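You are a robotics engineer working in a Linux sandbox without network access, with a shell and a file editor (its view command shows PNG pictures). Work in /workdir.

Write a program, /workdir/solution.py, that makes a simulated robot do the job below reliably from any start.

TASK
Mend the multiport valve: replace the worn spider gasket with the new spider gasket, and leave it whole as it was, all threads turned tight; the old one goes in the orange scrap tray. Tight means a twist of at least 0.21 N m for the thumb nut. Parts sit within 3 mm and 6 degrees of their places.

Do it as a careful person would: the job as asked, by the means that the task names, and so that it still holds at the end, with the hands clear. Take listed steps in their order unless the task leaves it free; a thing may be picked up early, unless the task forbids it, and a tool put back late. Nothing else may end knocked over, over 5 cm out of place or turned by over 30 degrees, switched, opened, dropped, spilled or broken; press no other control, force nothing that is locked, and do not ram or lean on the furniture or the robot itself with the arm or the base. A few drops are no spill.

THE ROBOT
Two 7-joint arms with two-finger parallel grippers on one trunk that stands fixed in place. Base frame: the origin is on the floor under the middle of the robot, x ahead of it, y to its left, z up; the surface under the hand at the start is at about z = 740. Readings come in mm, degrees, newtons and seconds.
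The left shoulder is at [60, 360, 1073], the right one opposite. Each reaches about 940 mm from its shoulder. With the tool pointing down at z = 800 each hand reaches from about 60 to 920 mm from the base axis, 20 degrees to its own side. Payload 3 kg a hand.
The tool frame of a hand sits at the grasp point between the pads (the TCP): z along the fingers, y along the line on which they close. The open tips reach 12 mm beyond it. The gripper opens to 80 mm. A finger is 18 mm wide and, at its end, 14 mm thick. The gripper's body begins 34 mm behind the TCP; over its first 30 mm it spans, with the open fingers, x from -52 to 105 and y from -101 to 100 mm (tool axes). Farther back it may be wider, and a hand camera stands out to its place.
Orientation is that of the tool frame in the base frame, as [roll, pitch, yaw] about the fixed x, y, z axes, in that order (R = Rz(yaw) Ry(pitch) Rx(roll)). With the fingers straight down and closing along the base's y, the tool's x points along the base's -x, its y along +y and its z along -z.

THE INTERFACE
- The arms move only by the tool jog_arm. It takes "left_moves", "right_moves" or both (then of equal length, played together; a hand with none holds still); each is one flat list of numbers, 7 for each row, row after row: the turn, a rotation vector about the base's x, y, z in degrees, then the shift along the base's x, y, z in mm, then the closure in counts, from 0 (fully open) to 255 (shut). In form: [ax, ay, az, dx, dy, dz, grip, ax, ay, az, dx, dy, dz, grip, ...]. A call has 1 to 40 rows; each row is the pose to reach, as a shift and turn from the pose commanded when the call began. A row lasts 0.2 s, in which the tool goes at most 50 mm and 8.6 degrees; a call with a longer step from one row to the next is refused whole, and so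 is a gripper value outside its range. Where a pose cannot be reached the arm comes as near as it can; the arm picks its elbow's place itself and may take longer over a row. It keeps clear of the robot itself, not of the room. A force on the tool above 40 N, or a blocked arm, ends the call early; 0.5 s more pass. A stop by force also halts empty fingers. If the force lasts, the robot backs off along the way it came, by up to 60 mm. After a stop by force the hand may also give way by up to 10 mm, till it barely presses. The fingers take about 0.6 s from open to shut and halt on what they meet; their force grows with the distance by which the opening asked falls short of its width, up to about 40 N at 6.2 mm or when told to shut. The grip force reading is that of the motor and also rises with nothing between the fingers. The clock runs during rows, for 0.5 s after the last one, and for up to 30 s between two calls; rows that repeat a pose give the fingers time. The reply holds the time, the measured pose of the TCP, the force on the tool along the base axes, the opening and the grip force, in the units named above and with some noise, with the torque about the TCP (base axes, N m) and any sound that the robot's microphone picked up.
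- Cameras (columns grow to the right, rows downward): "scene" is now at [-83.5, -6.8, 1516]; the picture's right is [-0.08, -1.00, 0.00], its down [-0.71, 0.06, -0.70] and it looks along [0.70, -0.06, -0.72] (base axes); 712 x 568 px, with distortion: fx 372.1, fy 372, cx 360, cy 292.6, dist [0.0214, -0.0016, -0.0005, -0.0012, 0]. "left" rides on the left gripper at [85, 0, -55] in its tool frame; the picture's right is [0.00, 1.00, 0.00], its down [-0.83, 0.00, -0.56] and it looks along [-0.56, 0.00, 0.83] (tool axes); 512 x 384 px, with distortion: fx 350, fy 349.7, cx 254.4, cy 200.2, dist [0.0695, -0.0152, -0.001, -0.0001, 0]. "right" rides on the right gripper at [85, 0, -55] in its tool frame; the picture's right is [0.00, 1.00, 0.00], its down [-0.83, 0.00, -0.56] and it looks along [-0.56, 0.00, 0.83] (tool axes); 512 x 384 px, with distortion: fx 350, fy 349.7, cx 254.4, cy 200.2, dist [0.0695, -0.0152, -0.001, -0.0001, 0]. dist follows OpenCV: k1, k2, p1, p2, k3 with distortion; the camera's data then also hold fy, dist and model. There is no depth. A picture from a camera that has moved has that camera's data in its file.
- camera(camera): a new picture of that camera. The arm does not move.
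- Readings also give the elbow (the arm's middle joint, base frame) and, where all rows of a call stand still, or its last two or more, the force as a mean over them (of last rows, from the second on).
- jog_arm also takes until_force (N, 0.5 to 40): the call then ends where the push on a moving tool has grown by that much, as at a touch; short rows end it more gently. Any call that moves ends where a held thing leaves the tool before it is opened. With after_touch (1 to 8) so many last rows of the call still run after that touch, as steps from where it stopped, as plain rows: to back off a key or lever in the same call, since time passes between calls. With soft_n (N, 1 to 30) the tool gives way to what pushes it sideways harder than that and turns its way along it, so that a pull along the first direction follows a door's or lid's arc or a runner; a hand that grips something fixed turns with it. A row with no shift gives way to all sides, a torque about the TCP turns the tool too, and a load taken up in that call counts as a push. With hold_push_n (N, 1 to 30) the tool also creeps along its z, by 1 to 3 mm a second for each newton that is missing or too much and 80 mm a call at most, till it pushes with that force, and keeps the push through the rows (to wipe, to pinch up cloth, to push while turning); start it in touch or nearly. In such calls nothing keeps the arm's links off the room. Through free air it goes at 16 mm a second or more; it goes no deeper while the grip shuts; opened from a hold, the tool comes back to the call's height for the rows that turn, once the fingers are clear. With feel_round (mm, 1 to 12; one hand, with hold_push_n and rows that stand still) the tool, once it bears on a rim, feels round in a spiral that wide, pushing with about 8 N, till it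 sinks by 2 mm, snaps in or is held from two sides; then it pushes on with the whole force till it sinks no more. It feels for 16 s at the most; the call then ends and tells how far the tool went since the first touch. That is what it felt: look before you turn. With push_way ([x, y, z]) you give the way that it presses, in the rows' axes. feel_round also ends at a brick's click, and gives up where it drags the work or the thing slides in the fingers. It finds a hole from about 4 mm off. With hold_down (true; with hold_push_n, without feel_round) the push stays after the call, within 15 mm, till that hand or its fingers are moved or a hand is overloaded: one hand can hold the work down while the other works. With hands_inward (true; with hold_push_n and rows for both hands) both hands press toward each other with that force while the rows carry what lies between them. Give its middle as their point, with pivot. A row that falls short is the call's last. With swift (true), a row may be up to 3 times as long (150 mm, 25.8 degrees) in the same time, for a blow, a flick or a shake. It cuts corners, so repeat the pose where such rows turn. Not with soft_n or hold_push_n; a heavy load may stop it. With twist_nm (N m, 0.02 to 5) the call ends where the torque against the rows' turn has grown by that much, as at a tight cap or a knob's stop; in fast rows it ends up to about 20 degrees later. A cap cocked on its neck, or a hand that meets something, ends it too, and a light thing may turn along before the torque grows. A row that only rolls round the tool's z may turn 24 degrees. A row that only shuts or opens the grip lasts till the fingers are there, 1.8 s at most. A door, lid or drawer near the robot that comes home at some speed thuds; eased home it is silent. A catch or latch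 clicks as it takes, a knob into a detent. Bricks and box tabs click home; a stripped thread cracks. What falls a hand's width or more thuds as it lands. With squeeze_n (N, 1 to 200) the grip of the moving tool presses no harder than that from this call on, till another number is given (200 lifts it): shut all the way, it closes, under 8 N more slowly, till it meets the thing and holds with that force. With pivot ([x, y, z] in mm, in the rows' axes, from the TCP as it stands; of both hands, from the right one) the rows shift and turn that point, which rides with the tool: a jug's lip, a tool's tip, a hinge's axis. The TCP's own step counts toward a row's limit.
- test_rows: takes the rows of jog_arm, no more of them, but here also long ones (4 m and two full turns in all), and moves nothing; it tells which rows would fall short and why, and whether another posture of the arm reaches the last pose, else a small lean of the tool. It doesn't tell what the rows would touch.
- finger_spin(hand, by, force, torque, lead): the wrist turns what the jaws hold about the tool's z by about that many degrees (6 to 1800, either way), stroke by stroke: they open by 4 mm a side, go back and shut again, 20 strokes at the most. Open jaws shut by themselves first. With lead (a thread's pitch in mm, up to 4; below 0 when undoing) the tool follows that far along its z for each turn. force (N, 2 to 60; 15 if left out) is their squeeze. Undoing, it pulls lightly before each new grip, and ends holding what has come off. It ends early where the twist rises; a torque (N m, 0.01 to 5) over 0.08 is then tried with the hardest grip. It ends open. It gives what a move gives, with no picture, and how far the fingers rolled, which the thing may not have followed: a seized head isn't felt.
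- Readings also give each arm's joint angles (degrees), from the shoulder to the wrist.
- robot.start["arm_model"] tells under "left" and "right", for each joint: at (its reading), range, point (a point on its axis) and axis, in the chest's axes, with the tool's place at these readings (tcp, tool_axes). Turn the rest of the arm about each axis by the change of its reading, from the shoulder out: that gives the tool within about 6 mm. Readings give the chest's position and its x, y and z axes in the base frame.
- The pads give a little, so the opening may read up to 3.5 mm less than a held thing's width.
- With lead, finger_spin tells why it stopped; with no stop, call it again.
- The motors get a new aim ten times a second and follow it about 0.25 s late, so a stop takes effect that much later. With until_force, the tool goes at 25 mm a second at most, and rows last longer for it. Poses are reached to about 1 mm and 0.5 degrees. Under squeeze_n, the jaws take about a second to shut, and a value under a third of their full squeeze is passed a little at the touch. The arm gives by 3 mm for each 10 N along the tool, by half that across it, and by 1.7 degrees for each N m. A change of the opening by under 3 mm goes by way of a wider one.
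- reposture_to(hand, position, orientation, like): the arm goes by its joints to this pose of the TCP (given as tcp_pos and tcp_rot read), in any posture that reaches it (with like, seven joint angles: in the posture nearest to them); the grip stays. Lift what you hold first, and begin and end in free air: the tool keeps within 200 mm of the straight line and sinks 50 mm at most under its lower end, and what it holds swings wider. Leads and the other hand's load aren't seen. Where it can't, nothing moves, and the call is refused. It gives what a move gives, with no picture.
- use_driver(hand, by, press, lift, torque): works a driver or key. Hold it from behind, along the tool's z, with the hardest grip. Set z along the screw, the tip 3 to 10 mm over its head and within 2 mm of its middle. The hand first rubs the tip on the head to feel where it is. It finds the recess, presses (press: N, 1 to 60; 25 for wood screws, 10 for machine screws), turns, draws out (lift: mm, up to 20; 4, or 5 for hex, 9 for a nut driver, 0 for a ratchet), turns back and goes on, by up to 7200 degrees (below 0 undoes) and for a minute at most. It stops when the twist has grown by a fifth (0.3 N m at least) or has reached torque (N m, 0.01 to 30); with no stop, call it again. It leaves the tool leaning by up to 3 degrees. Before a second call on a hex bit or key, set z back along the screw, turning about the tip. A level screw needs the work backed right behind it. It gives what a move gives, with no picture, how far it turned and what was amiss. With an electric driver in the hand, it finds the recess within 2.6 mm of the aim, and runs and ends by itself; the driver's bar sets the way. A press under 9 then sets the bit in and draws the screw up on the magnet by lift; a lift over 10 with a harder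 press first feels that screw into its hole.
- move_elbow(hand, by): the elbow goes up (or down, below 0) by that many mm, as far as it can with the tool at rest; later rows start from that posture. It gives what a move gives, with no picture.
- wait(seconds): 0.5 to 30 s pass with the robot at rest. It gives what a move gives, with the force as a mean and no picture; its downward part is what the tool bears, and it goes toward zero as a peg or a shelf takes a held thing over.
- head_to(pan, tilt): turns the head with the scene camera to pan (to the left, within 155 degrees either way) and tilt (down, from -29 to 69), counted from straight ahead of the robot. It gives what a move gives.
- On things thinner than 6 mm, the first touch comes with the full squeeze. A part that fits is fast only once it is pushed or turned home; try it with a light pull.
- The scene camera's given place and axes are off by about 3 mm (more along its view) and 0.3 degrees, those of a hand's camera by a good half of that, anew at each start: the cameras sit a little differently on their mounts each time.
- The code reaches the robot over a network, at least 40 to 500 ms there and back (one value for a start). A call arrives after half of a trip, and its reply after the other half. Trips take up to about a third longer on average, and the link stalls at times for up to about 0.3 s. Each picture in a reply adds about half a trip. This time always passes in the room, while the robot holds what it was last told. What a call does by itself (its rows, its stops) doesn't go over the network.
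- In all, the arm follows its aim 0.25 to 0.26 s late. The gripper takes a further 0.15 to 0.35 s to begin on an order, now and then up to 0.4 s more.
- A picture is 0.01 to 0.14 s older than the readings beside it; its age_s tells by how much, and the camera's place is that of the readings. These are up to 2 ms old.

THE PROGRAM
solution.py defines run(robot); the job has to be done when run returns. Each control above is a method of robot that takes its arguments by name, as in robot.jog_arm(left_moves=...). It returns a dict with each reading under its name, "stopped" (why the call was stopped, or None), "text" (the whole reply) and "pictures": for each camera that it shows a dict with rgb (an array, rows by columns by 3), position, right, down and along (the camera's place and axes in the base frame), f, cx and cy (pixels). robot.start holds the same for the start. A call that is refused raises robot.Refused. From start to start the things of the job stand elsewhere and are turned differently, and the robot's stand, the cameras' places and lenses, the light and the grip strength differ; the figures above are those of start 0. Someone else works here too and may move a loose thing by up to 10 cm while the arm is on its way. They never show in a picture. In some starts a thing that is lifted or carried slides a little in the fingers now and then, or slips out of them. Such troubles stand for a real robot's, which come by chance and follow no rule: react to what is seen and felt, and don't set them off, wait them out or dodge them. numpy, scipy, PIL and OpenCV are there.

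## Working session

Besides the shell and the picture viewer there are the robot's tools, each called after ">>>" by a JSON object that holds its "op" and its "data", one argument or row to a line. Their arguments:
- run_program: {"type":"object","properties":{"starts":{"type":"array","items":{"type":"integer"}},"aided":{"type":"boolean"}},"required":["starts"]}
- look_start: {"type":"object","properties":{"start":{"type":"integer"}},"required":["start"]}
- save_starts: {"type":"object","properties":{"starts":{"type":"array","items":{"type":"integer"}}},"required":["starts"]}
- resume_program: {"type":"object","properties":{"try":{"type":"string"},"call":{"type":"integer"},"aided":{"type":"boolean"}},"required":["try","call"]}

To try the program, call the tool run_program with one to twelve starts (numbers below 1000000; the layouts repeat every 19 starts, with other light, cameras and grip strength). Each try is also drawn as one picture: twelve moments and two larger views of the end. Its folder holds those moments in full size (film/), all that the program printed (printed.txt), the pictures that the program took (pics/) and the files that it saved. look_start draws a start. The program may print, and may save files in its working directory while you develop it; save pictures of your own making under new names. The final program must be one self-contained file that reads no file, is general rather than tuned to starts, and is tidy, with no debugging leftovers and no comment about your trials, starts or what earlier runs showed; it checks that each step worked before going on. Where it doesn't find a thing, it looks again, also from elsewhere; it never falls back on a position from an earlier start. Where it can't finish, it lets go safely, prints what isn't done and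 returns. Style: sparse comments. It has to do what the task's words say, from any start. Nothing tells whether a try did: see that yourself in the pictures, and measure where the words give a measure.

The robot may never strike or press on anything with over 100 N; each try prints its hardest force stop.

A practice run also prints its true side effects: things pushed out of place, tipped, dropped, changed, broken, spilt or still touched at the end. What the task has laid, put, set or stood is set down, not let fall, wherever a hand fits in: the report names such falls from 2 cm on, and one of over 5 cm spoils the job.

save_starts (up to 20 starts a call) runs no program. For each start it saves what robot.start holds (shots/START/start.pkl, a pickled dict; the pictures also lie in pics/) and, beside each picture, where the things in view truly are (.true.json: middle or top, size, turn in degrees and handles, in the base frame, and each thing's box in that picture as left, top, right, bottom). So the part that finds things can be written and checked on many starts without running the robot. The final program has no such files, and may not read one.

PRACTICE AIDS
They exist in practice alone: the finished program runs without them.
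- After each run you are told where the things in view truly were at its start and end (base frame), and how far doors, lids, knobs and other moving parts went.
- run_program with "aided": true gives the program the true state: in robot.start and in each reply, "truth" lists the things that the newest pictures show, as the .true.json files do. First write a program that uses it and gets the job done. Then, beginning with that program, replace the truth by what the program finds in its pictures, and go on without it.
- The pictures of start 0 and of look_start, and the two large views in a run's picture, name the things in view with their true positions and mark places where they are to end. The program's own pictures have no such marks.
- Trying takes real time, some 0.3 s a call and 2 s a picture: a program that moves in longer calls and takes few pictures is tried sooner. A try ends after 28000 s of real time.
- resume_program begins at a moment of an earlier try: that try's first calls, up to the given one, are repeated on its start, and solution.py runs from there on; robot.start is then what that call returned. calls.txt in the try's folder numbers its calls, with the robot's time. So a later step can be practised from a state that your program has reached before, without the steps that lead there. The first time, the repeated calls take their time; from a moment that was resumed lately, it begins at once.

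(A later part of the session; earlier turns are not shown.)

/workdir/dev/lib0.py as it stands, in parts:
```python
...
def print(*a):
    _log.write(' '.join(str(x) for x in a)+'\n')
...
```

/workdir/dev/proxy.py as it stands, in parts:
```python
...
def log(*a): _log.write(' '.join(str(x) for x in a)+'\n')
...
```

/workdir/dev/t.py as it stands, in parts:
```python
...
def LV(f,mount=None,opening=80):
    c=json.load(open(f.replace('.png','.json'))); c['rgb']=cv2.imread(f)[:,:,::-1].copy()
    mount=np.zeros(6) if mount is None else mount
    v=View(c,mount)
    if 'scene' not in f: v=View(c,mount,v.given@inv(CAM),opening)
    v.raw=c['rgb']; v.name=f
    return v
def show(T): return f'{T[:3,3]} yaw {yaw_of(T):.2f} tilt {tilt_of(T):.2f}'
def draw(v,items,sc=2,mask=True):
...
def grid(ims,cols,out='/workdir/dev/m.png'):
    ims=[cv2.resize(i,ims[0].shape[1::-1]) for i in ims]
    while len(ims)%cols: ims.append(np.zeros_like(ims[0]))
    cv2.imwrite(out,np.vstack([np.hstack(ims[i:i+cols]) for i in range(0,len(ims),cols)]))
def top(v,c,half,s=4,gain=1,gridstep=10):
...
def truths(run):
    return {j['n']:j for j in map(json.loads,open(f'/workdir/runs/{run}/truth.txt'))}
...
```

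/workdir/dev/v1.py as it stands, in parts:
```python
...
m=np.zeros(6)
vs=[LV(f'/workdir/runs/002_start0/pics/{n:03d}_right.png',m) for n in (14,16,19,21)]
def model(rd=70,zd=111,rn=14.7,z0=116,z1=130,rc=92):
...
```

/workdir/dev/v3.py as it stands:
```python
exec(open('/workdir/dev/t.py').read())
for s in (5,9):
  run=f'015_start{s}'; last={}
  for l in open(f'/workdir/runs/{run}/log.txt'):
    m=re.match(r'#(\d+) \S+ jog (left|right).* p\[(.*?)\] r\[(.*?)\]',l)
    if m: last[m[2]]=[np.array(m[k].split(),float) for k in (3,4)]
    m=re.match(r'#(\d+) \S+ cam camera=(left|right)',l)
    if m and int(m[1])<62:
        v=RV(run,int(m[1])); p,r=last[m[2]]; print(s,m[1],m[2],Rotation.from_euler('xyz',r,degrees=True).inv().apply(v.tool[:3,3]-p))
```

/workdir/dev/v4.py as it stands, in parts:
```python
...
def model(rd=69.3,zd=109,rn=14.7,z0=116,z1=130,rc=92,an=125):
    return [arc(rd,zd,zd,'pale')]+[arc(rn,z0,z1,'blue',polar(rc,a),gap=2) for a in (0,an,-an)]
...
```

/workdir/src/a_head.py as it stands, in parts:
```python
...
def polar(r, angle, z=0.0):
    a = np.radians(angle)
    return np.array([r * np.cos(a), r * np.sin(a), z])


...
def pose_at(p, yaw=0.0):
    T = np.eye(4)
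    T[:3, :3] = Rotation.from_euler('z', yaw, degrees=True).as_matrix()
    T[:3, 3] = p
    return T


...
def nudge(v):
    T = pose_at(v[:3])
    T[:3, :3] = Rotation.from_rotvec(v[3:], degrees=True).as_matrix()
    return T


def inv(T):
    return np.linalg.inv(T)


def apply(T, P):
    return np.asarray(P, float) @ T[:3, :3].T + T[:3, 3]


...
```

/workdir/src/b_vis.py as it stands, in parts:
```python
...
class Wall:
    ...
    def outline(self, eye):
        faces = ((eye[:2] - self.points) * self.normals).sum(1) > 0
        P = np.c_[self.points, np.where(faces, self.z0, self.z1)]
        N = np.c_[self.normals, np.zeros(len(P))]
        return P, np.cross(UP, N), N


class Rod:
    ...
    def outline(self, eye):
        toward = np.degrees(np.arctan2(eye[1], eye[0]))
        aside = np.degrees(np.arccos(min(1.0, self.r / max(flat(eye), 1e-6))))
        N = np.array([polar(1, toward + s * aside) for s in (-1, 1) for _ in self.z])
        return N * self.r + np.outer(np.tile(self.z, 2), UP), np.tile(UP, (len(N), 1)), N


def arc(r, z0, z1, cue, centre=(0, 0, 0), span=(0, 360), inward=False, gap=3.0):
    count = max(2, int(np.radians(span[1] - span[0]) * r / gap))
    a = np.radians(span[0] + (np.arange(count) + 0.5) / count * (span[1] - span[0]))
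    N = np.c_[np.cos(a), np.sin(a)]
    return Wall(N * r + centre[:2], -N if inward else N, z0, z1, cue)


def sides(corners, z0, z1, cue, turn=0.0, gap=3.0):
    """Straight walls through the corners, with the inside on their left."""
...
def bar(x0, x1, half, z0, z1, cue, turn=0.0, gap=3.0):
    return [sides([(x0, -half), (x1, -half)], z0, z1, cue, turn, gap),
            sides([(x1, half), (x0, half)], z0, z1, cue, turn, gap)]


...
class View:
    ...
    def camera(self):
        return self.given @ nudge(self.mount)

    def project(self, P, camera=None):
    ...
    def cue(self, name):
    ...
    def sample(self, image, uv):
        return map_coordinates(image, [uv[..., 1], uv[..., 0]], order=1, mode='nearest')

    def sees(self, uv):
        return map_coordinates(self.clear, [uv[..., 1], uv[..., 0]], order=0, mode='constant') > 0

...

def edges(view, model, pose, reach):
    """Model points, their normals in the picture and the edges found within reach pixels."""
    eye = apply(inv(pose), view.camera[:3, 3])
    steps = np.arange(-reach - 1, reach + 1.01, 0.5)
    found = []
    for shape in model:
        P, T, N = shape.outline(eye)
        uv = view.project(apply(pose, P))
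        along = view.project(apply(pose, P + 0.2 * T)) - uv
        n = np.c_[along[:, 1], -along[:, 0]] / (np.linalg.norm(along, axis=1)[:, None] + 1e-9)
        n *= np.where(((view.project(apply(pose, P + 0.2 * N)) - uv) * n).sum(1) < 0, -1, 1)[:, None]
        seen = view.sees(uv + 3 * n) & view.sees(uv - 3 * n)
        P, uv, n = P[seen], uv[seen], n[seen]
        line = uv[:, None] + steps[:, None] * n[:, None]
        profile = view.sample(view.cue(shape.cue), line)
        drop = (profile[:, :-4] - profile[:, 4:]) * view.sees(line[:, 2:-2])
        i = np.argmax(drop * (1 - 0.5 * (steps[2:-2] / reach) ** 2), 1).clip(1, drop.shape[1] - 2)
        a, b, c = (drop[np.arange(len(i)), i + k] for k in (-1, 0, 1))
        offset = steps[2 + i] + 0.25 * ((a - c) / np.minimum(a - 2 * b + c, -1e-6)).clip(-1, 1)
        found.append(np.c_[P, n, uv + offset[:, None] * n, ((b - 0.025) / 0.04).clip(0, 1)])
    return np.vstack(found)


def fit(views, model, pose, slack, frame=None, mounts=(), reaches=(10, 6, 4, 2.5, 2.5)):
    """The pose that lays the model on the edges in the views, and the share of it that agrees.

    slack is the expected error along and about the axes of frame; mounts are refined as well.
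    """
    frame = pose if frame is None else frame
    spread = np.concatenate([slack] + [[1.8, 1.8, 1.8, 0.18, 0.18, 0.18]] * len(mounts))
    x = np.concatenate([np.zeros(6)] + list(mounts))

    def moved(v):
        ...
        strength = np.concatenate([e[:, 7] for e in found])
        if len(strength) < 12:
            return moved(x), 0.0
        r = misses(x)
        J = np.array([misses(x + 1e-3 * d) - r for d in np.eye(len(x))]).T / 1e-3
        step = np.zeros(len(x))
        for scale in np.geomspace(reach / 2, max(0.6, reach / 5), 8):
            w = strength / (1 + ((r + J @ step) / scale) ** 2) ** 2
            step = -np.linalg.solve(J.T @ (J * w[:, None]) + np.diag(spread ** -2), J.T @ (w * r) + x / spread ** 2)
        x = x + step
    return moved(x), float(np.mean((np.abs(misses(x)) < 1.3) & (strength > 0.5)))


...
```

```bash
cd /workdir; cat >> dev/t.py <<'E'
import functools
@functools.lru_cache(None)
def cams(run):
    ns=[int(l.split()[0]) for l in open(f'/workdir/runs/{run}/calls.txt') if l.split()[-1]=='camera']
    fs=sorted([f for f in glob.glob(f'/workdir/runs/{run}/pics/*.png') if not os.path.basename(f).startswith('000')],key=lambda f:int(os.path.basename(f).split('_')[0]))
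    assert len(ns)==len(fs),(len(ns),len(fs))
    return dict(zip(ns,fs))
@functools.lru_cache(None)
def widths(run):
    w={'left':80,'right':80}; out={}
    for l in open(f'/workdir/runs/{run}/log.txt'):
        m=re.match(r'#(\d+) \S+ jog (left|right).* w([\d.-]+) g',l)
        if m: w[m[2]]=float(m[3])
        m=re.match(r'#(\d+) \S+ cam camera=(\w+)',l)
        if m: out[int(m[1])]=w.get(m[2],80)
    return out
def RV(run,n,mounts=None):
    f=cams(run)[n]; side=f[:-4].split('_')[-1]
    v=LV(f,None if mounts is None else mounts.get(side),widths(run)[n]); v.side=side; return v
E
python3 dev/v3.py | awk '{printf "%s | ", $0; if (NR%3==0) print ""}'; time python3 dev/v4.py
```

```text
5 6 right [-0.33  0.19 -0.27] | 5 8 right [-0.32 -0.11 -0.11] | 5 11 right [-0.39  0.78 -0.32] | 
5 13 right [-0.79  0.24  0.36] | 5 15 right [-0.81  0.27 -0.19] | 5 17 right [-0.87 -0.51 -0.12] | 
5 19 right [-0.2  -0.43 -0.1 ] | 5 22 left [ 0.46 -0.47 -0.34] | 5 25 left [-0.44  0.16 -0.22] | 
5 27 left [-0.24 -0.47  0.23] | 5 29 left [ 0.53 -0.28 -0.27] | 5 31 left [-0.5  -0.79 -0.31] | 
5 33 left [-0.33 -0.48 -0.06] | 5 35 left [ 0.1  -0.54 -0.21] | 5 38 left [-0.01 -0.39 -0.21] | 
5 40 left [-0.14 -0.18  0.03] | 5 42 left [ 0.13 -0.61 -0.5 ] | 5 44 left [-0.02 -0.49 -0.54] | 
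5 47 left [-0.04 -0.76  0.04] | 5 49 left [ 0.07 -0.76 -0.34] | 5 52 left [ 0.06 -0.24 -0.32] | 
5 54 left [ 0.07 -0.31 -0.4 ] | 5 56 left [ 0.05 -0.18 -0.33] | 5 58 left [ 0.04 -0.09 -0.24] | 
5 61 left [-0.34 -0.51 -0.41] | 9 6 left [ 0.36  0.84 -1.11] | 9 9 left [-0.58  0.69 -0.22] | 
9 11 left [-0.23  0.78  0.14] | 9 13 left [-0.24  0.35 -0.46] | 9 15 left [ 0.28  0.16 -0.7 ] | 
9 17 left [ 0.22 -0.08 -0.48] | 9 20 right [ 1.11 -0.01  0.51] | 9 22 right [ 0.58  0.81 -0.05] | 
9 25 right [ 0.58 -0.59  0.02] | 9 27 right [ 0.72 -0.02 -0.11] | 9 29 right [0.73 0.09 1.07] | 
9 31 right [0.54 0.67 0.01] | 9 33 right [ 0.18  1.02 -0.11] | 9 35 right [1.24 0.22 0.48] | 
9 38 right [ 0.6   0.41 -0.09] | 9 40 right [ 0.67  0.26 -0.13] | 9 42 right [0.96 0.01 0.25] | 
9 44 right [0.7  0.27 0.01] | 9 47 right [ 0.66  0.05 -0.45] | 9 49 right [ 0.58 -0.05 -0.22] | 
9 52 right [ 0.62 -0.06 -0.08] | 9 54 right [ 1.    0.21 -0.5 ] | 9 56 right [ 0.71 -0.23 -0.19] | 
9 58 right [1.7  1.04 0.29] | 9 61 right [ 0.65  0.17 -0.16] | 5 10 [780.22  40.09 738.83] yaw -0.05 tilt 0.00 0.86 {'left': array([-0.54, -1.05, -1.09, -0.1 ,  0.2 , -0.01]), 'right': array([-1.09, -0.69, -3.63,  0.17,  0.34, -0.07])}
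12 10 [780.23 -59.35 740.05] yaw 0.22 tilt 0.00 0.88 {'left': array([-1.21,  0.88,  0.06, -0.05,  0.04, -0.05]), 'right': array([ 0.16, -0.02,  0.84, -0.15,  0.22,  0.01])}
17 10 [679.88  40.04 741.13] yaw 0.09 tilt 0.00 0.84 {'left': array([-0.04,  1.27, -0.95, -0.09, -0.05, -0.08]), 'right': array([-0.77,  0.04,  1.53, -0.03, -0.16,  0.04])}
9 10 [ 729.28 -110.24  740.01] yaw -0.10 tilt 0.00 0.86 {'left': array([-0.03,  0.84, -0.56, -0.08, -0.09,  0.15]), 'right': array([ 1.1 ,  0.84, -0.25, -0.01,  0.02, -0.14])}
{'rd': np.float64(69.49), 'zd': np.float64(109.5), 'rn': np.float64(14.39), 'z0': np.float64(116.33), 'z1': np.float64(129.89), 'rc': np.float64(92.39), 'an': np.float64(125.04)} [  0.36 739.86]
{'rd': np.float64(69.49), 'zd': np.float64(109.71), 'rn': np.float64(14.46), 'z0': np.float64(116.5), 'z1': np.float64(129.79), 'rc': np.float64(92.35), 'an': np.float64(125.0)} [  0.35 739.76]
[780.1   39.98 739.35] yaw -0.13 tilt 0.00 0.88 {'left': array([-0.53, -1.14, -2.28, -0.21,  0.19, -0.04]), 'right': array([-0.05, -0.81, -4.58,  0.02,  0.11, -0.01])}
[780.2  -59.34 739.42] yaw 0.16 tilt 0.00 0.87 {'left': array([-1.04,  0.05, -0.71, -0.21, -0.01,  0.05]), 'right': array([ 0.23, -0.49,  0.34, -0.25,  0.22, -0.08])}
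[679.83  40.06 740.77] yaw 0.11 tilt 0.00 0.86 {'left': array([-0.61,  1.69, -1.68, -0.  ,  0.08, -0.01]), 'right': array([-0.49, -0.1 ,  0.93, -0.06, -0.22,  0.06])}
[ 729.02 -110.45  739.54] yaw -0.04 tilt 0.00 0.84 {'left': array([ 0.66,  0.51, -1.42, -0.1 , -0.25,  0.09]), 'right': array([ 1.15,  0.01, -0.77, -0.14, -0.01, -0.15])}
real	0m25.088s
user	0m24.258s
sys	0m1.016s
```

```bash
cd /workdir; cat >> dev/t.py <<'E'
VV={0:(680,-110),1:(680,-60),2:(730,-110),3:(680,-110),4:(780,-110),5:(780,40),6:(680,40),7:(730,40),8:(680,-10),9:(730,-110),10:(680,-110),11:(680,-60),12:(780,-60),13:(780,-110),14:(680,-160),15:(730,-110),16:(730,-110),17:(680,40),18:(680,-60)}
def vmodel(rd=69.3,zd=109.6,rn=14.4,z0=116.5,z1=129.8,rc=92.1,an=125):
    return [arc(rd,zd,zd,'pale')]+[arc(rn,z0,z1,'blue',polar(rc,a),gap=2) for a in (0,an,-an)]
@functools.lru_cache(None)
def cal15(s):
    run=f'015_start{s}'; M={'left':np.zeros(6),'right':np.zeros(6)}; V=VV[s]
    vs=[RV(run,n,M) for n in cams(run) if 4<n<34]
    vs=[v for v in vs if np.linalg.norm(v.project(np.array([[*V,850]]))[0]-[256,192])<90]
    T,q=fit(vs,vmodel(),pose_at([*V,740]),[.3,.3,.3,.01,.01,.1],mounts=list(M.values()))
    return M,vs
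@functools.lru_cache(None)
def cal0():
    m=np.zeros(6); vs=[LV(f'/workdir/runs/002_start0/pics/{n:03d}_right.png',m) for n in (14,16,19,21)]
    fit(vs,vmodel(),pose_at([680,-110,740]),[.2,.2,.2,.01,.01,.1],mounts=[m]); return m,vs
def resid(vs,model,T):
    e=np.concatenate([((v.project(apply(T,e[:,:3]))-e[:,5:7])*e[:,3:5]).sum(1) for v in vs for e in [edges(v,model,T,3)]])
    return np.mean(e**2/(e**2+.5))
def tune(model,base,data,slack,iters=3,d=.4,skip=()):
    data=[list(x) for x in data]
    def cost(k):
        out=[]
        for x in data:
            T,q=fit(x[0],model(**k),x[1],slack,reaches=(2.5,)); out.append(resid(x[0],model(**k),T))
        return np.mean(out)
    for it in range(iters):
        for k in base:
            if k in skip: continue
            c=[cost({**base,k:base[k]+e}) for e in (-d,0,d)]
            base[k]=float(base[k]+np.clip(d/2*(c[0]-c[2])/max(c[0]-2*c[1]+c[2],1e-6),-2*d,2*d))
        print({k:round(v,2) for k,v in base.items()},round(cost(base),3))
    return base
def plane(v,T,half,s=4,gain=1,gridstep=10):
    g=(np.arange(int(2*half*s))+.5)/s-half
    Y,X=np.meshgrid(-g,-g)
    uv=v.project(apply(T,np.c_[X.ravel(),Y.ravel(),np.zeros(X.size)])).reshape(X.shape+(2,)).astype(np.float32)
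    im=(cv2.remap(v.raw[:,:,::-1],uv[...,0],uv[...,1],cv2.INTER_CUBIC).astype(np.float32)*gain).clip(0,255).astype(np.uint8)
    for a in range(-int(half//gridstep)*gridstep,int(half)+1,gridstep):
        for b in range(-int(half//gridstep)*gridstep,int(half)+1,gridstep):
            cv2.circle(im,(int((half-b)*s),int((half-a)*s)),2 if a==0 or b==0 else 1,(0,255,255),-1)
    return im
E
cat > dev/v5.py <<'E'
exec(open('/workdir/dev/t.py').read())
m,vs=cal0(); print(m)
def side(y):
    T=np.eye(4); T[:3,:3]=np.array([[0,0,1],[-1,0,0],[0,-1,0]]).T; T[:3,3]=[680-40,-110+y,890]; return T
M,v5=cal15(17)
ims=[plane(vs[3],side(-13),75,4),plane(vs[3],side(-9),75,4),top(vs[1],[640,-110,899],75,4),top(RV('015_start17',64,M),[663,254,764],75,4)]
ims+=[cv2.resize(RV('015_start17',n,M).raw[::-1,::-1,::-1],(600,450)) for n in (56,61)]
ims=[np.pad(i,((0,600-i.shape[0]),(0,0),(0,0))) for i in ims]
grid(ims,3)
E
python3 dev/v5.py
```

```text
[ 2.11  1.7  -1.14  0.04  0.16 -0.04]
```

View /workdir/dev/m.png

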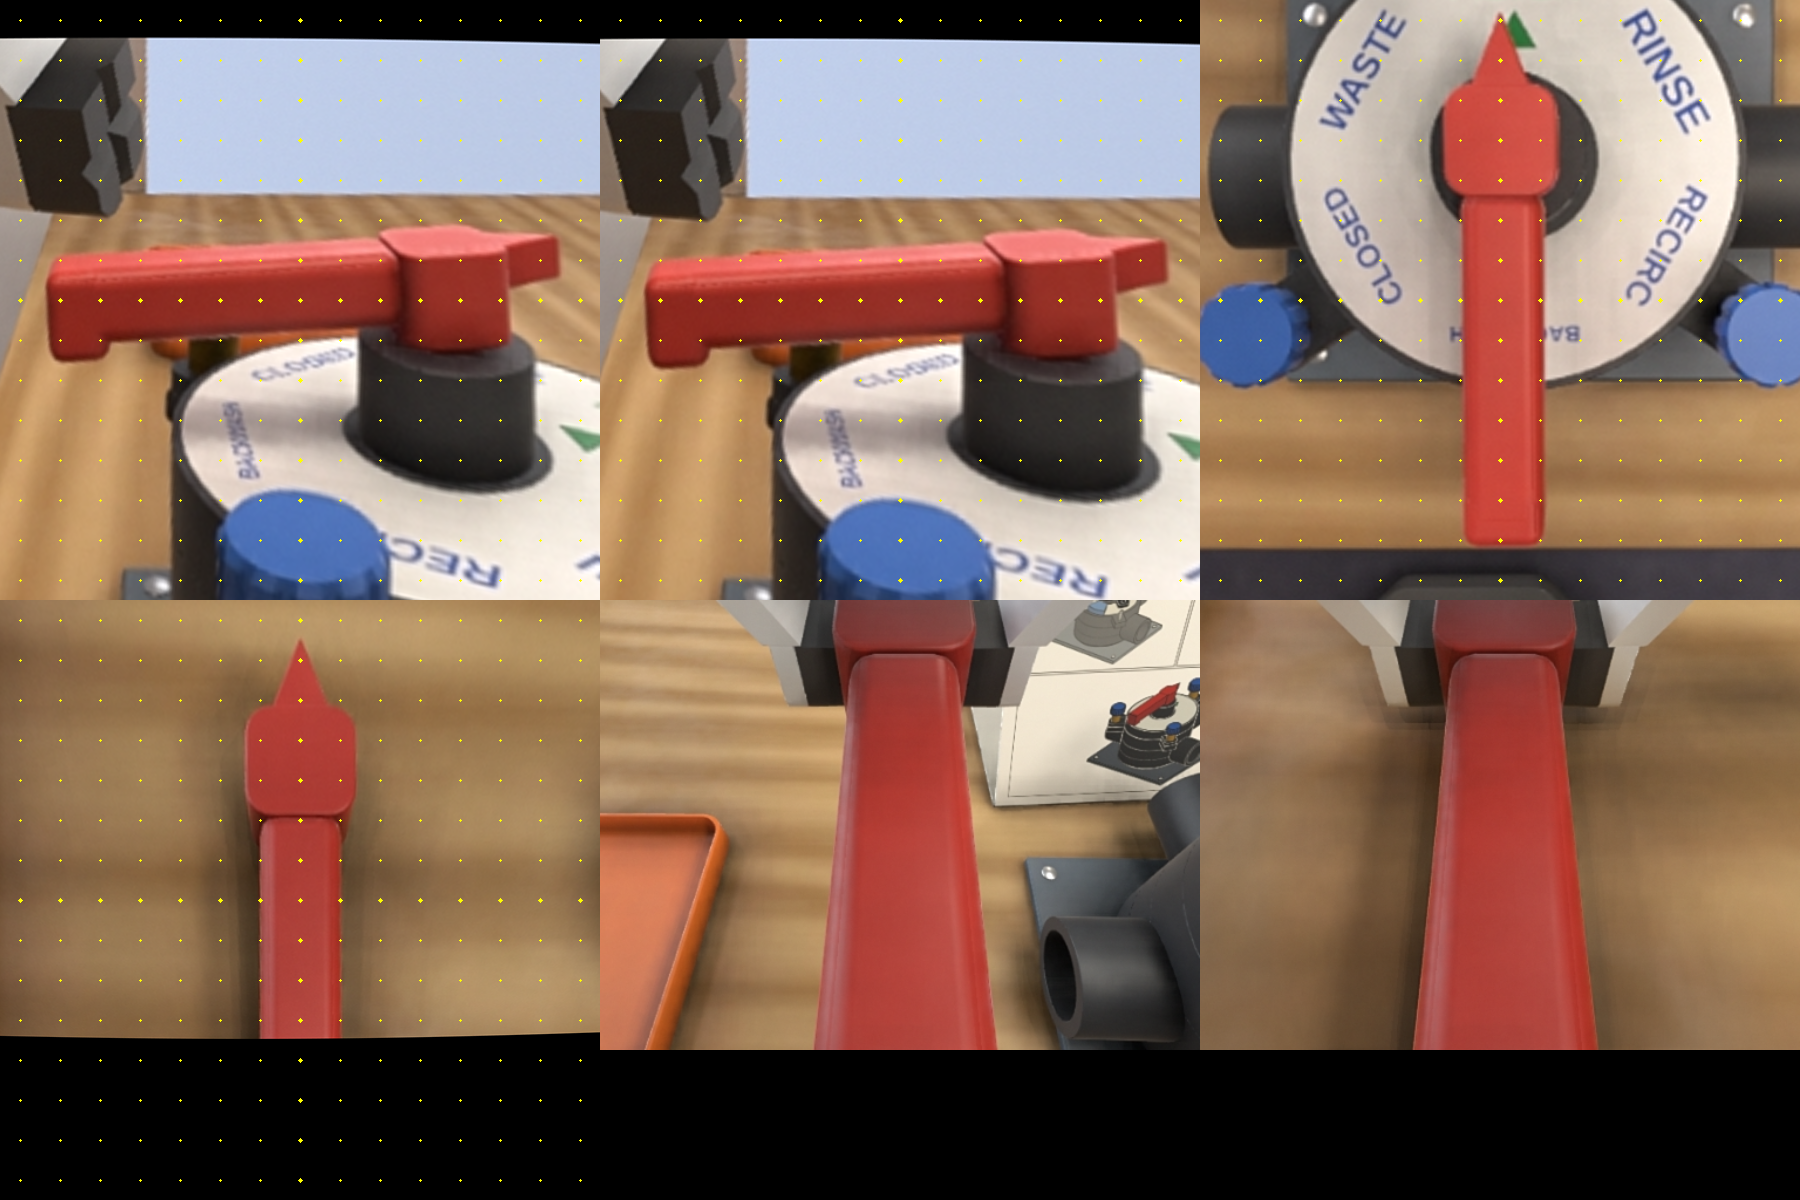

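```bash
cd /workdir; cat > dev/v5.py <<'E'
exec(open('/workdir/dev/t.py').read())
m,vs=cal0()
P=lambda n,w=80,r='010': LV(f'/workdir/runs/{r}_start0/pics/{n:03d}_right.png',m,w)
ims=[top(P(265),[680,-110,819],75,4),top(P(262),[680,-110,827],75,4),top(P(268),[639.6,98,748],112,2.68),top(P(282),[680,-110,849.6],75,4),top(P(221),[680,-110,800],75,4,2),top(P(249),[680,-110,807],75,4,2)]
grid(ims,3)
E
python3 dev/v5.py
```

```text
(no output)
```

View /workdir/dev/m.png

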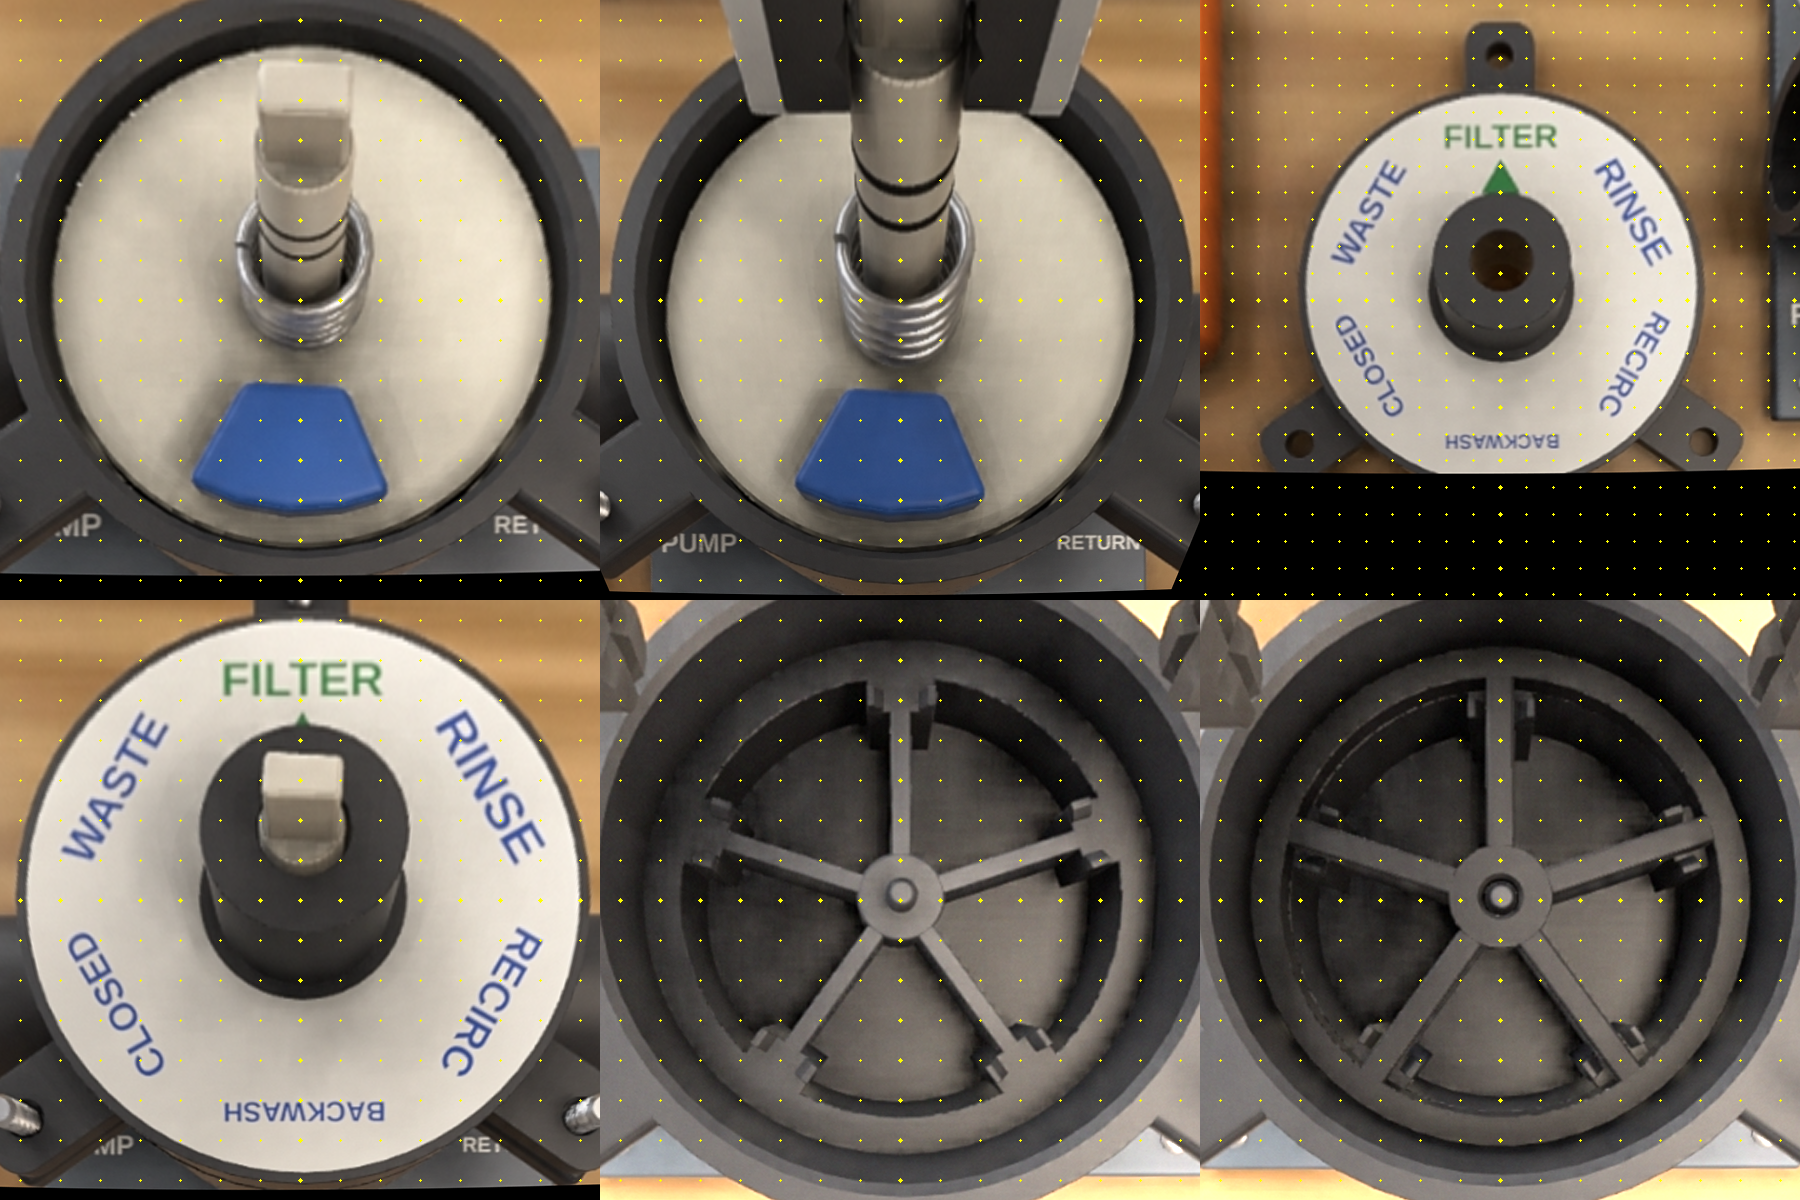

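```bash
cd /workdir; cat > dev/v6.py <<'E'
exec(open('/workdir/dev/t.py').read())
m,vs0=cal0()
P=lambda n,w=80,r='010': LV(f'/workdir/runs/{r}_start0/pics/{n:03d}_right.png',m,w)
def handle(hw=13,lw=9.5,l0=7,l1=21,end=-104.5,pw=6.5,tip=31.5,p0=14,h1=24):
    return (bar(-100,-16,lw,l0,l1,'red')+bar(-8,8,hw,1,h1,'red',gap=2)+[sides([(end,6),(end,-6)],2,l1,'red',gap=1.5),sides([(14,-pw),(tip,0),(14,pw)],p0,h1,'red',gap=2)]
      +[arc(6,1,h1,'red',(hw-6,s*(hw-6),0),span=sorted((s*20,s*90)),gap=2) for s in (-1,1)])
Hm=lambda V: pose_at([*V,877.5])@nudge([0,0,0,0,-3,0])
data=[(cal15(s)[1][:4]+cal15(s)[1][-3:],Hm(VV[s])) for s in (5,12,17)]+[(vs0,Hm(VV[0]))]
hb=tune(handle,dict(hw=13,lw=9.5,l0=7,l1=21,end=-104.5,pw=6.5,tip=31.5,p0=14,h1=24),data,[.3,.3,.3,.3,.3,1],iters=3)
ims=[]
for vs,T in data:
    T,q=fit(vs,handle(**hb),T,[3,3,3,3,3,3]); print(show(T),q); ims.append(draw(vs[1],[(handle(**hb),T)],1.2))
def gasket(ro=62,ri=55,sw=3.2,rh=13,hole=5,h=7):
    out=[arc(ro,0,h,'cool'),arc(hole,0,h,'cool',inward=True)]
    for a in range(0,360,72):
        out+=bar(16,52,sw,0,h,'cool',a)+[arc(ri,0,h,'cool',span=(a+7,a+65),inward=True),arc(rh,0,h,'cool',span=(a+20,a+52))]
    return out
data=[]
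for s in (5,12,17,9):
    run=f'015_start{s}'; M=cal15(s)[0]
    for n,t in truths(run).items():
        if n==4: g=[o for o in t['truth'] if 'new' in o['name']][0]
    ns=(6,8) if s in (5,17) else (20,22)
    vs=[RV(run,n,M) for n in ns]; T0=pose_at([*g['centre'][:2],760],g['yaw']+90)
    T,q=fit(vs,gasket(),T0,[3,3,3,.1,.1,3]); print(g['centre'],g['yaw']+90,show(T),q); data.append((vs,T))
gb=tune(gasket,dict(ro=62,ri=55,sw=3.2,rh=13,hole=5,h=7),data,[1,1,1,.1,.1,1],iters=2,d=.3)
for vs,T in data:
    T,q=fit(vs,gasket(**gb),T,[3,3,3,.1,.1,3]); print(show(T),q)
ims.append(draw(vs[1],[(gasket(**gb),T)],1.2))
def rotor(r=62,h=12,x0=-22,y0=12,x1=-47.5,y1=23.5,x2=-53,w1=20):
    return [arc(r,0,h,'pale'),sides([(x0,-y0),(x0,y0),(x1,y1),(x2,0),(x1,-y1),(x0,-y0)],h,w1,'blue',gap=2)]
data=[([P(252,30),P(256,18)],pose_at([812,-349,740])),([P(262,18),P(265,30)],pose_at([680,-110,807],-3))]
for i,(vs,T) in enumerate(data):
    T,q=fit(vs,rotor(),T,[3,3,.3,.1,.1,3]); print(show(T),q); data[i]=(vs,T)
rb=tune(rotor,dict(r=62,h=12,x0=-22,y0=12,x1=-47.5,y1=23.5,x2=-53,w1=20),data,[1,1,.3,.1,.1,1],iters=3)
for vs,T in data:
    T,q=fit(vs,rotor(**rb),T,[3,3,3,.1,.1,3]); print(show(T),q); ims+=[draw(v,[(rotor(**rb),T)],1.2) for v in vs]
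grid(ims,3)
E
time python3 dev/v6.py
```

```text
{'hw': 13.78, 'lw': 9.73, 'l0': 7.8, 'l1': 21.8, 'end': -103.7, 'pw': 7.01, 'tip': 31.36, 'p0': 13.99, 'h1': 23.98} 0.445
{'hw': 13.74, 'lw': 9.72, 'l0': 7.78, 'l1': 22.51, 'end': -103.16, 'pw': 7.07, 'tip': 30.56, 'p0': 13.19, 'h1': 24.0} 0.438
{'hw': 13.73, 'lw': 9.64, 'l0': 7.9, 'l1': 22.44, 'end': -103.21, 'pw': 7.0, 'tip': 30.7, 'p0': 13.43, 'h1': 24.19} 0.434Traceback (most recent call last):
  File "/workdir/dev/v6.py", line 12, in <module>
    T,q=fit(vs,handle(**hb),T,[3,3,3,3,3,3]); print(show(T),q); ims.append(draw(vs[1],[(handle(**hb),T)],1.2))
        ~~~^^^^^^^^^^^^^^^^^^^^^^^^^^^^^^^^^
  File "<string>", line 177, in fit
ValueError: Integers to negative integer powers are not allowed.

real	0m29.860s
user	0m29.713s
sys	0m0.324s
```

View /workdir/dev/m.png

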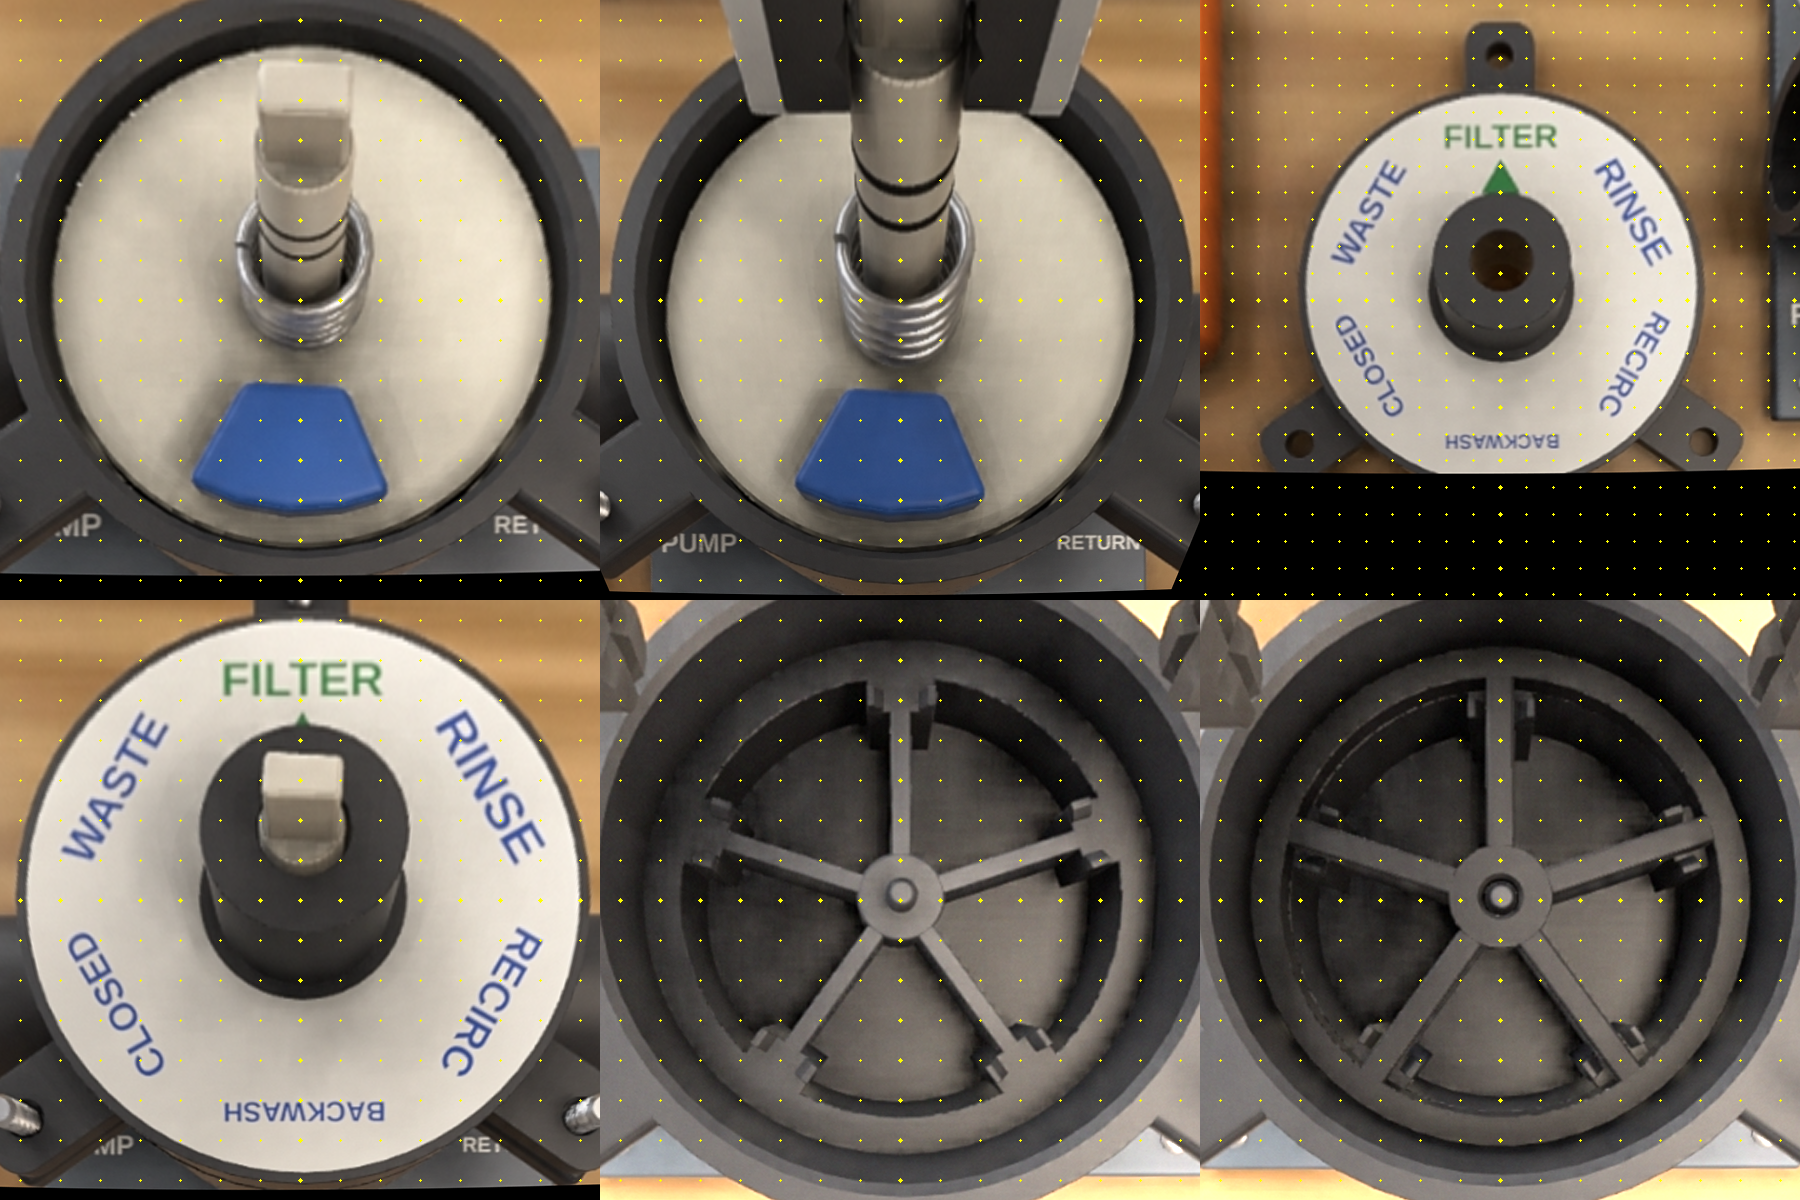

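```bash
cd /workdir; python3 - <<'E'
s=open('src/b_vis.py').read()
a=s.index("def edges("); b=s.index("def fit(")
s=s[:a]+'''def edges(view, model, pose, reach):
    """Model points, their normals in the picture and the edges found within reach pixels."""
    eye = apply(inv(pose), view.camera[:3, 3])
    steps = np.arange(-reach - 1, reach + 1.01, 0.5)
    near = np.arange(-2.5, 2.51, 0.5)
    found = []
    for shape in model:
        P, T, N = shape.outline(eye)
        uv = view.project(apply(pose, P))
        along = view.project(apply(pose, P + 0.2 * T)) - uv
        n = np.c_[along[:, 1], -along[:, 0]] / (np.linalg.norm(along, axis=1)[:, None] + 1e-9)
        n *= np.where(((view.project(apply(pose, P + 0.2 * N)) - uv) * n).sum(1) < 0, -1, 1)[:, None]
        seen = view.sees(uv + 3 * n) & view.sees(uv - 3 * n)
        P, uv, n, each = P[seen], uv[seen], n[seen], np.arange(seen.sum())
        line = uv[:, None] + steps[:, None] * n[:, None]
        profile = view.sample(view.cue(shape.cue), line)
        drop = (profile[:, :-4] - profile[:, 4:]) * view.sees(line[:, 2:-2])
        i = np.argmax(drop * (1 - 0.5 * (steps[2:-2] / reach) ** 2), 1)
        strength = ((drop[each, i] - 0.025) / 0.04).clip(0, 1)
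        # The cue picks the edge; the plain colour step places it without bias.
        line = line[each, i + 2][:, None] + near[:, None] * n[:, None]
        colour = np.dstack([view.sample(view.rgb[..., k], line) for k in range(3)])
        level = (colour * (colour[:, :1] - colour[:, -1:])).sum(2)
        drop = level[:, :-2] - level[:, 2:]
        i = drop[:, 1:-1].argmax(1) + 1
        a, b, c = (drop[each, i + k] for k in (-1, 0, 1))
        rest = 0.25 * ((a - c) / np.minimum(a - 2 * b + c, -1e-6)).clip(-1, 1)
        found.append(np.c_[P, n, line[each, i + 1] + rest[:, None] * n, strength])
    return np.vstack(found)


'''+s[b:]
s=s.replace("np.diag(spread ** -2)","np.diag(1 / spread ** 2)")
open('src/b_vis.py','w').write(s)
E
python3 dev/v4.py | cut -c1-220; time python3 dev/v6.py
```

```text
5 10 [780.3   40.19 739.62] yaw 0.08 tilt 0.00 0.76 {'left': array([-0.72, -0.43, -1.79, -0.1 ,  0.26, -0.09]), 'right': array([-1.44, -1.03, -4.34, -0.01,  0.42, -0.01])}
12 10 [780.23 -59.31 740.33] yaw 0.14 tilt 0.00 0.79 {'left': array([-0.85,  0.11, -0.55, -0.25, -0.03, -0.06]), 'right': array([ 0.16, -0.17,  0.28, -0.23,  0.23,  0.05])}
17 10 [679.83  39.98 741.13] yaw 0.02 tilt 0.00 0.75 {'left': array([ 0.15,  1.41, -1.26, -0.05, -0.1 , -0.03]), 'right': array([-0.53,  0.7 ,  1.21,  0.12, -0.23,  0.1 ])}
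9 10 [ 729.26 -110.31  740.51] yaw -0.20 tilt 0.00 0.79 {'left': array([-0.09,  0.93, -1.35, -0.13, -0.08,  0.12]), 'right': array([ 1.26,  0.85, -0.94, -0.06, -0.02,  0.06])}
{'rd': np.float64(69.34), 'zd': np.float64(109.5), 'rn': np.float64(14.2), 'z0': np.float64(116.5), 'z1': np.float64(129.88), 'rc': np.float64(92.28), 'an': np.float64(125.06)} [  0.32 739.87]
{'rd': np.float64(69.29), 'zd': np.float64(109.63), 'rn': np.float64(14.27), 'z0': np.float64(116.7), 'z1': np.float64(129.81), 'rc': np.float64(92.24), 'an': np.float64(125.05)} [  0.32 739.79]
[780.18  40.08 739.09] yaw -0.01 tilt 0.00 0.85 {'left': array([-0.81, -1.1 , -1.69, -0.19,  0.26, -0.09]), 'right': array([-0.77, -0.64, -4.33,  0.08,  0.28, -0.09])}
[780.22 -59.33 739.67] yaw 0.16 tilt 0.00 0.88 {'left': array([-0.98,  0.5 , -0.38, -0.15, -0.01,  0.02]), 'right': array([ 0.22, -0.26,  0.42, -0.24,  0.22, -0.1 ])}
[679.79  40.04 740.83] yaw 0.03 tilt 0.00 0.85 {'left': array([-0.13,  1.4 , -1.39, -0.06, -0.03, -0.12]), 'right': array([-0.58, -0.1 ,  1.09, -0.07, -0.2 ,  0.09])}
[ 729.06 -110.46  739.68] yaw -0.11 tilt 0.00 0.83 {'left': array([ 0.32,  0.45, -1.2 , -0.14, -0.18,  0.1 ]), 'right': array([ 1.08,  0.25, -0.69, -0.11, -0.  , -0.17])}
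{'hw': 13.8, 'lw': 10.3, 'l0': 7.8, 'l1': 21.17, 'end': -104.11, 'pw': 7.3, 'tip': 31.57, 'p0': 13.2, 'h1': 23.97} 0.342
{'hw': 13.87, 'lw': 10.32, 'l0': 7.59, 'l1': 21.26, 'end': -103.69, 'pw': 7.29, 'tip': 31.65, 'p0': 13.42, 'h1': 23.86} 0.334
{'hw': 13.91, 'lw': 10.29, 'l0': 7.5, 'l1': 21.22, 'end': -103.52, 'pw': 7.37, 'tip': 31.86, 'p0': 13.13, 'h1': 23.79} 0.332
[780.09  40.56 877.67] yaw 0.12 tilt 3.46 0.864010989010989
[779.96 -59.87 877.79] yaw 0.02 tilt 3.21 0.9307479224376731
[679.52  40.04 877.88] yaw 0.01 tilt 3.21 0.9134615384615384
[ 680.39 -109.79  877.33] yaw 0.22 tilt 3.56 0.7956730769230769
[797.0, -276.0, 763.0] 8.0 [ 795.95 -276.22  760.92] yaw 7.92 tilt 0.06 0.946927374301676
[783.0, -326.0, 763.0] 10.0 [ 782.21 -325.52  761.28] yaw 10.20 tilt 0.05 0.9762569832402235
[753.0, -397.0, 763.0] -33.0 [ 751.92 -396.3   762.02] yaw -32.63 tilt 0.03 0.979050279329609
[811.0, -410.0, 763.0] 12.0 [ 808.75 -410.03  761.35] yaw 12.26 tilt 0.02 0.9720670391061452
{'ro': 62.22, 'ri': 55.15, 'sw': 3.09, 'rh': 12.82, 'hole': 4.95, 'h': 6.4} 0.195
{'ro': 62.37, 'ri': 55.12, 'sw': 3.17, 'rh': 12.88, 'hole': 4.95, 'h': 6.12} 0.175
[ 796.19 -276.15  760.76] yaw 7.93 tilt 0.12 0.9819444444444444
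[ 782.49 -325.47  761.29] yaw 10.28 tilt 0.08 0.9847222222222223
[ 752.16 -396.16  762.14] yaw -32.60 tilt 0.09 0.9777777777777777
[ 809.03 -409.94  761.26] yaw 12.31 tilt 0.02 0.9819444444444444
[ 810.76 -349.54  741.06] yaw -0.23 tilt 0.03 0.6350974930362117
[ 680.92 -110.3   807.57] yaw -3.52 tilt 0.04 0.6239554317548747
{'r': 61.88, 'h': 12.58, 'x0': -22.8, 'y0': 11.77, 'x1': -47.24, 'y1': 23.46, 'x2': -52.2, 'w1': 19.87} 0.426
{'r': 61.68, 'h': 13.38, 'x0': -23.11, 'y0': 11.93, 'x1': -46.67, 'y1': 23.64, 'x2': -52.14, 'w1': 19.92} 0.403
{'r': 61.54, 'h': 13.19, 'x0': -23.25, 'y0': 11.85, 'x1': -47.15, 'y1': 23.66, 'x2': -51.89, 'w1': 20.08} 0.394
[ 810.17 -349.52  740.97] yaw -0.26 tilt 0.01 0.7436619718309859
[ 680.4  -110.22  807.76] yaw -3.52 tilt 0.02 0.6563380281690141
real	0m52.851s
user	0m52.281s
sys	0m0.724s
```

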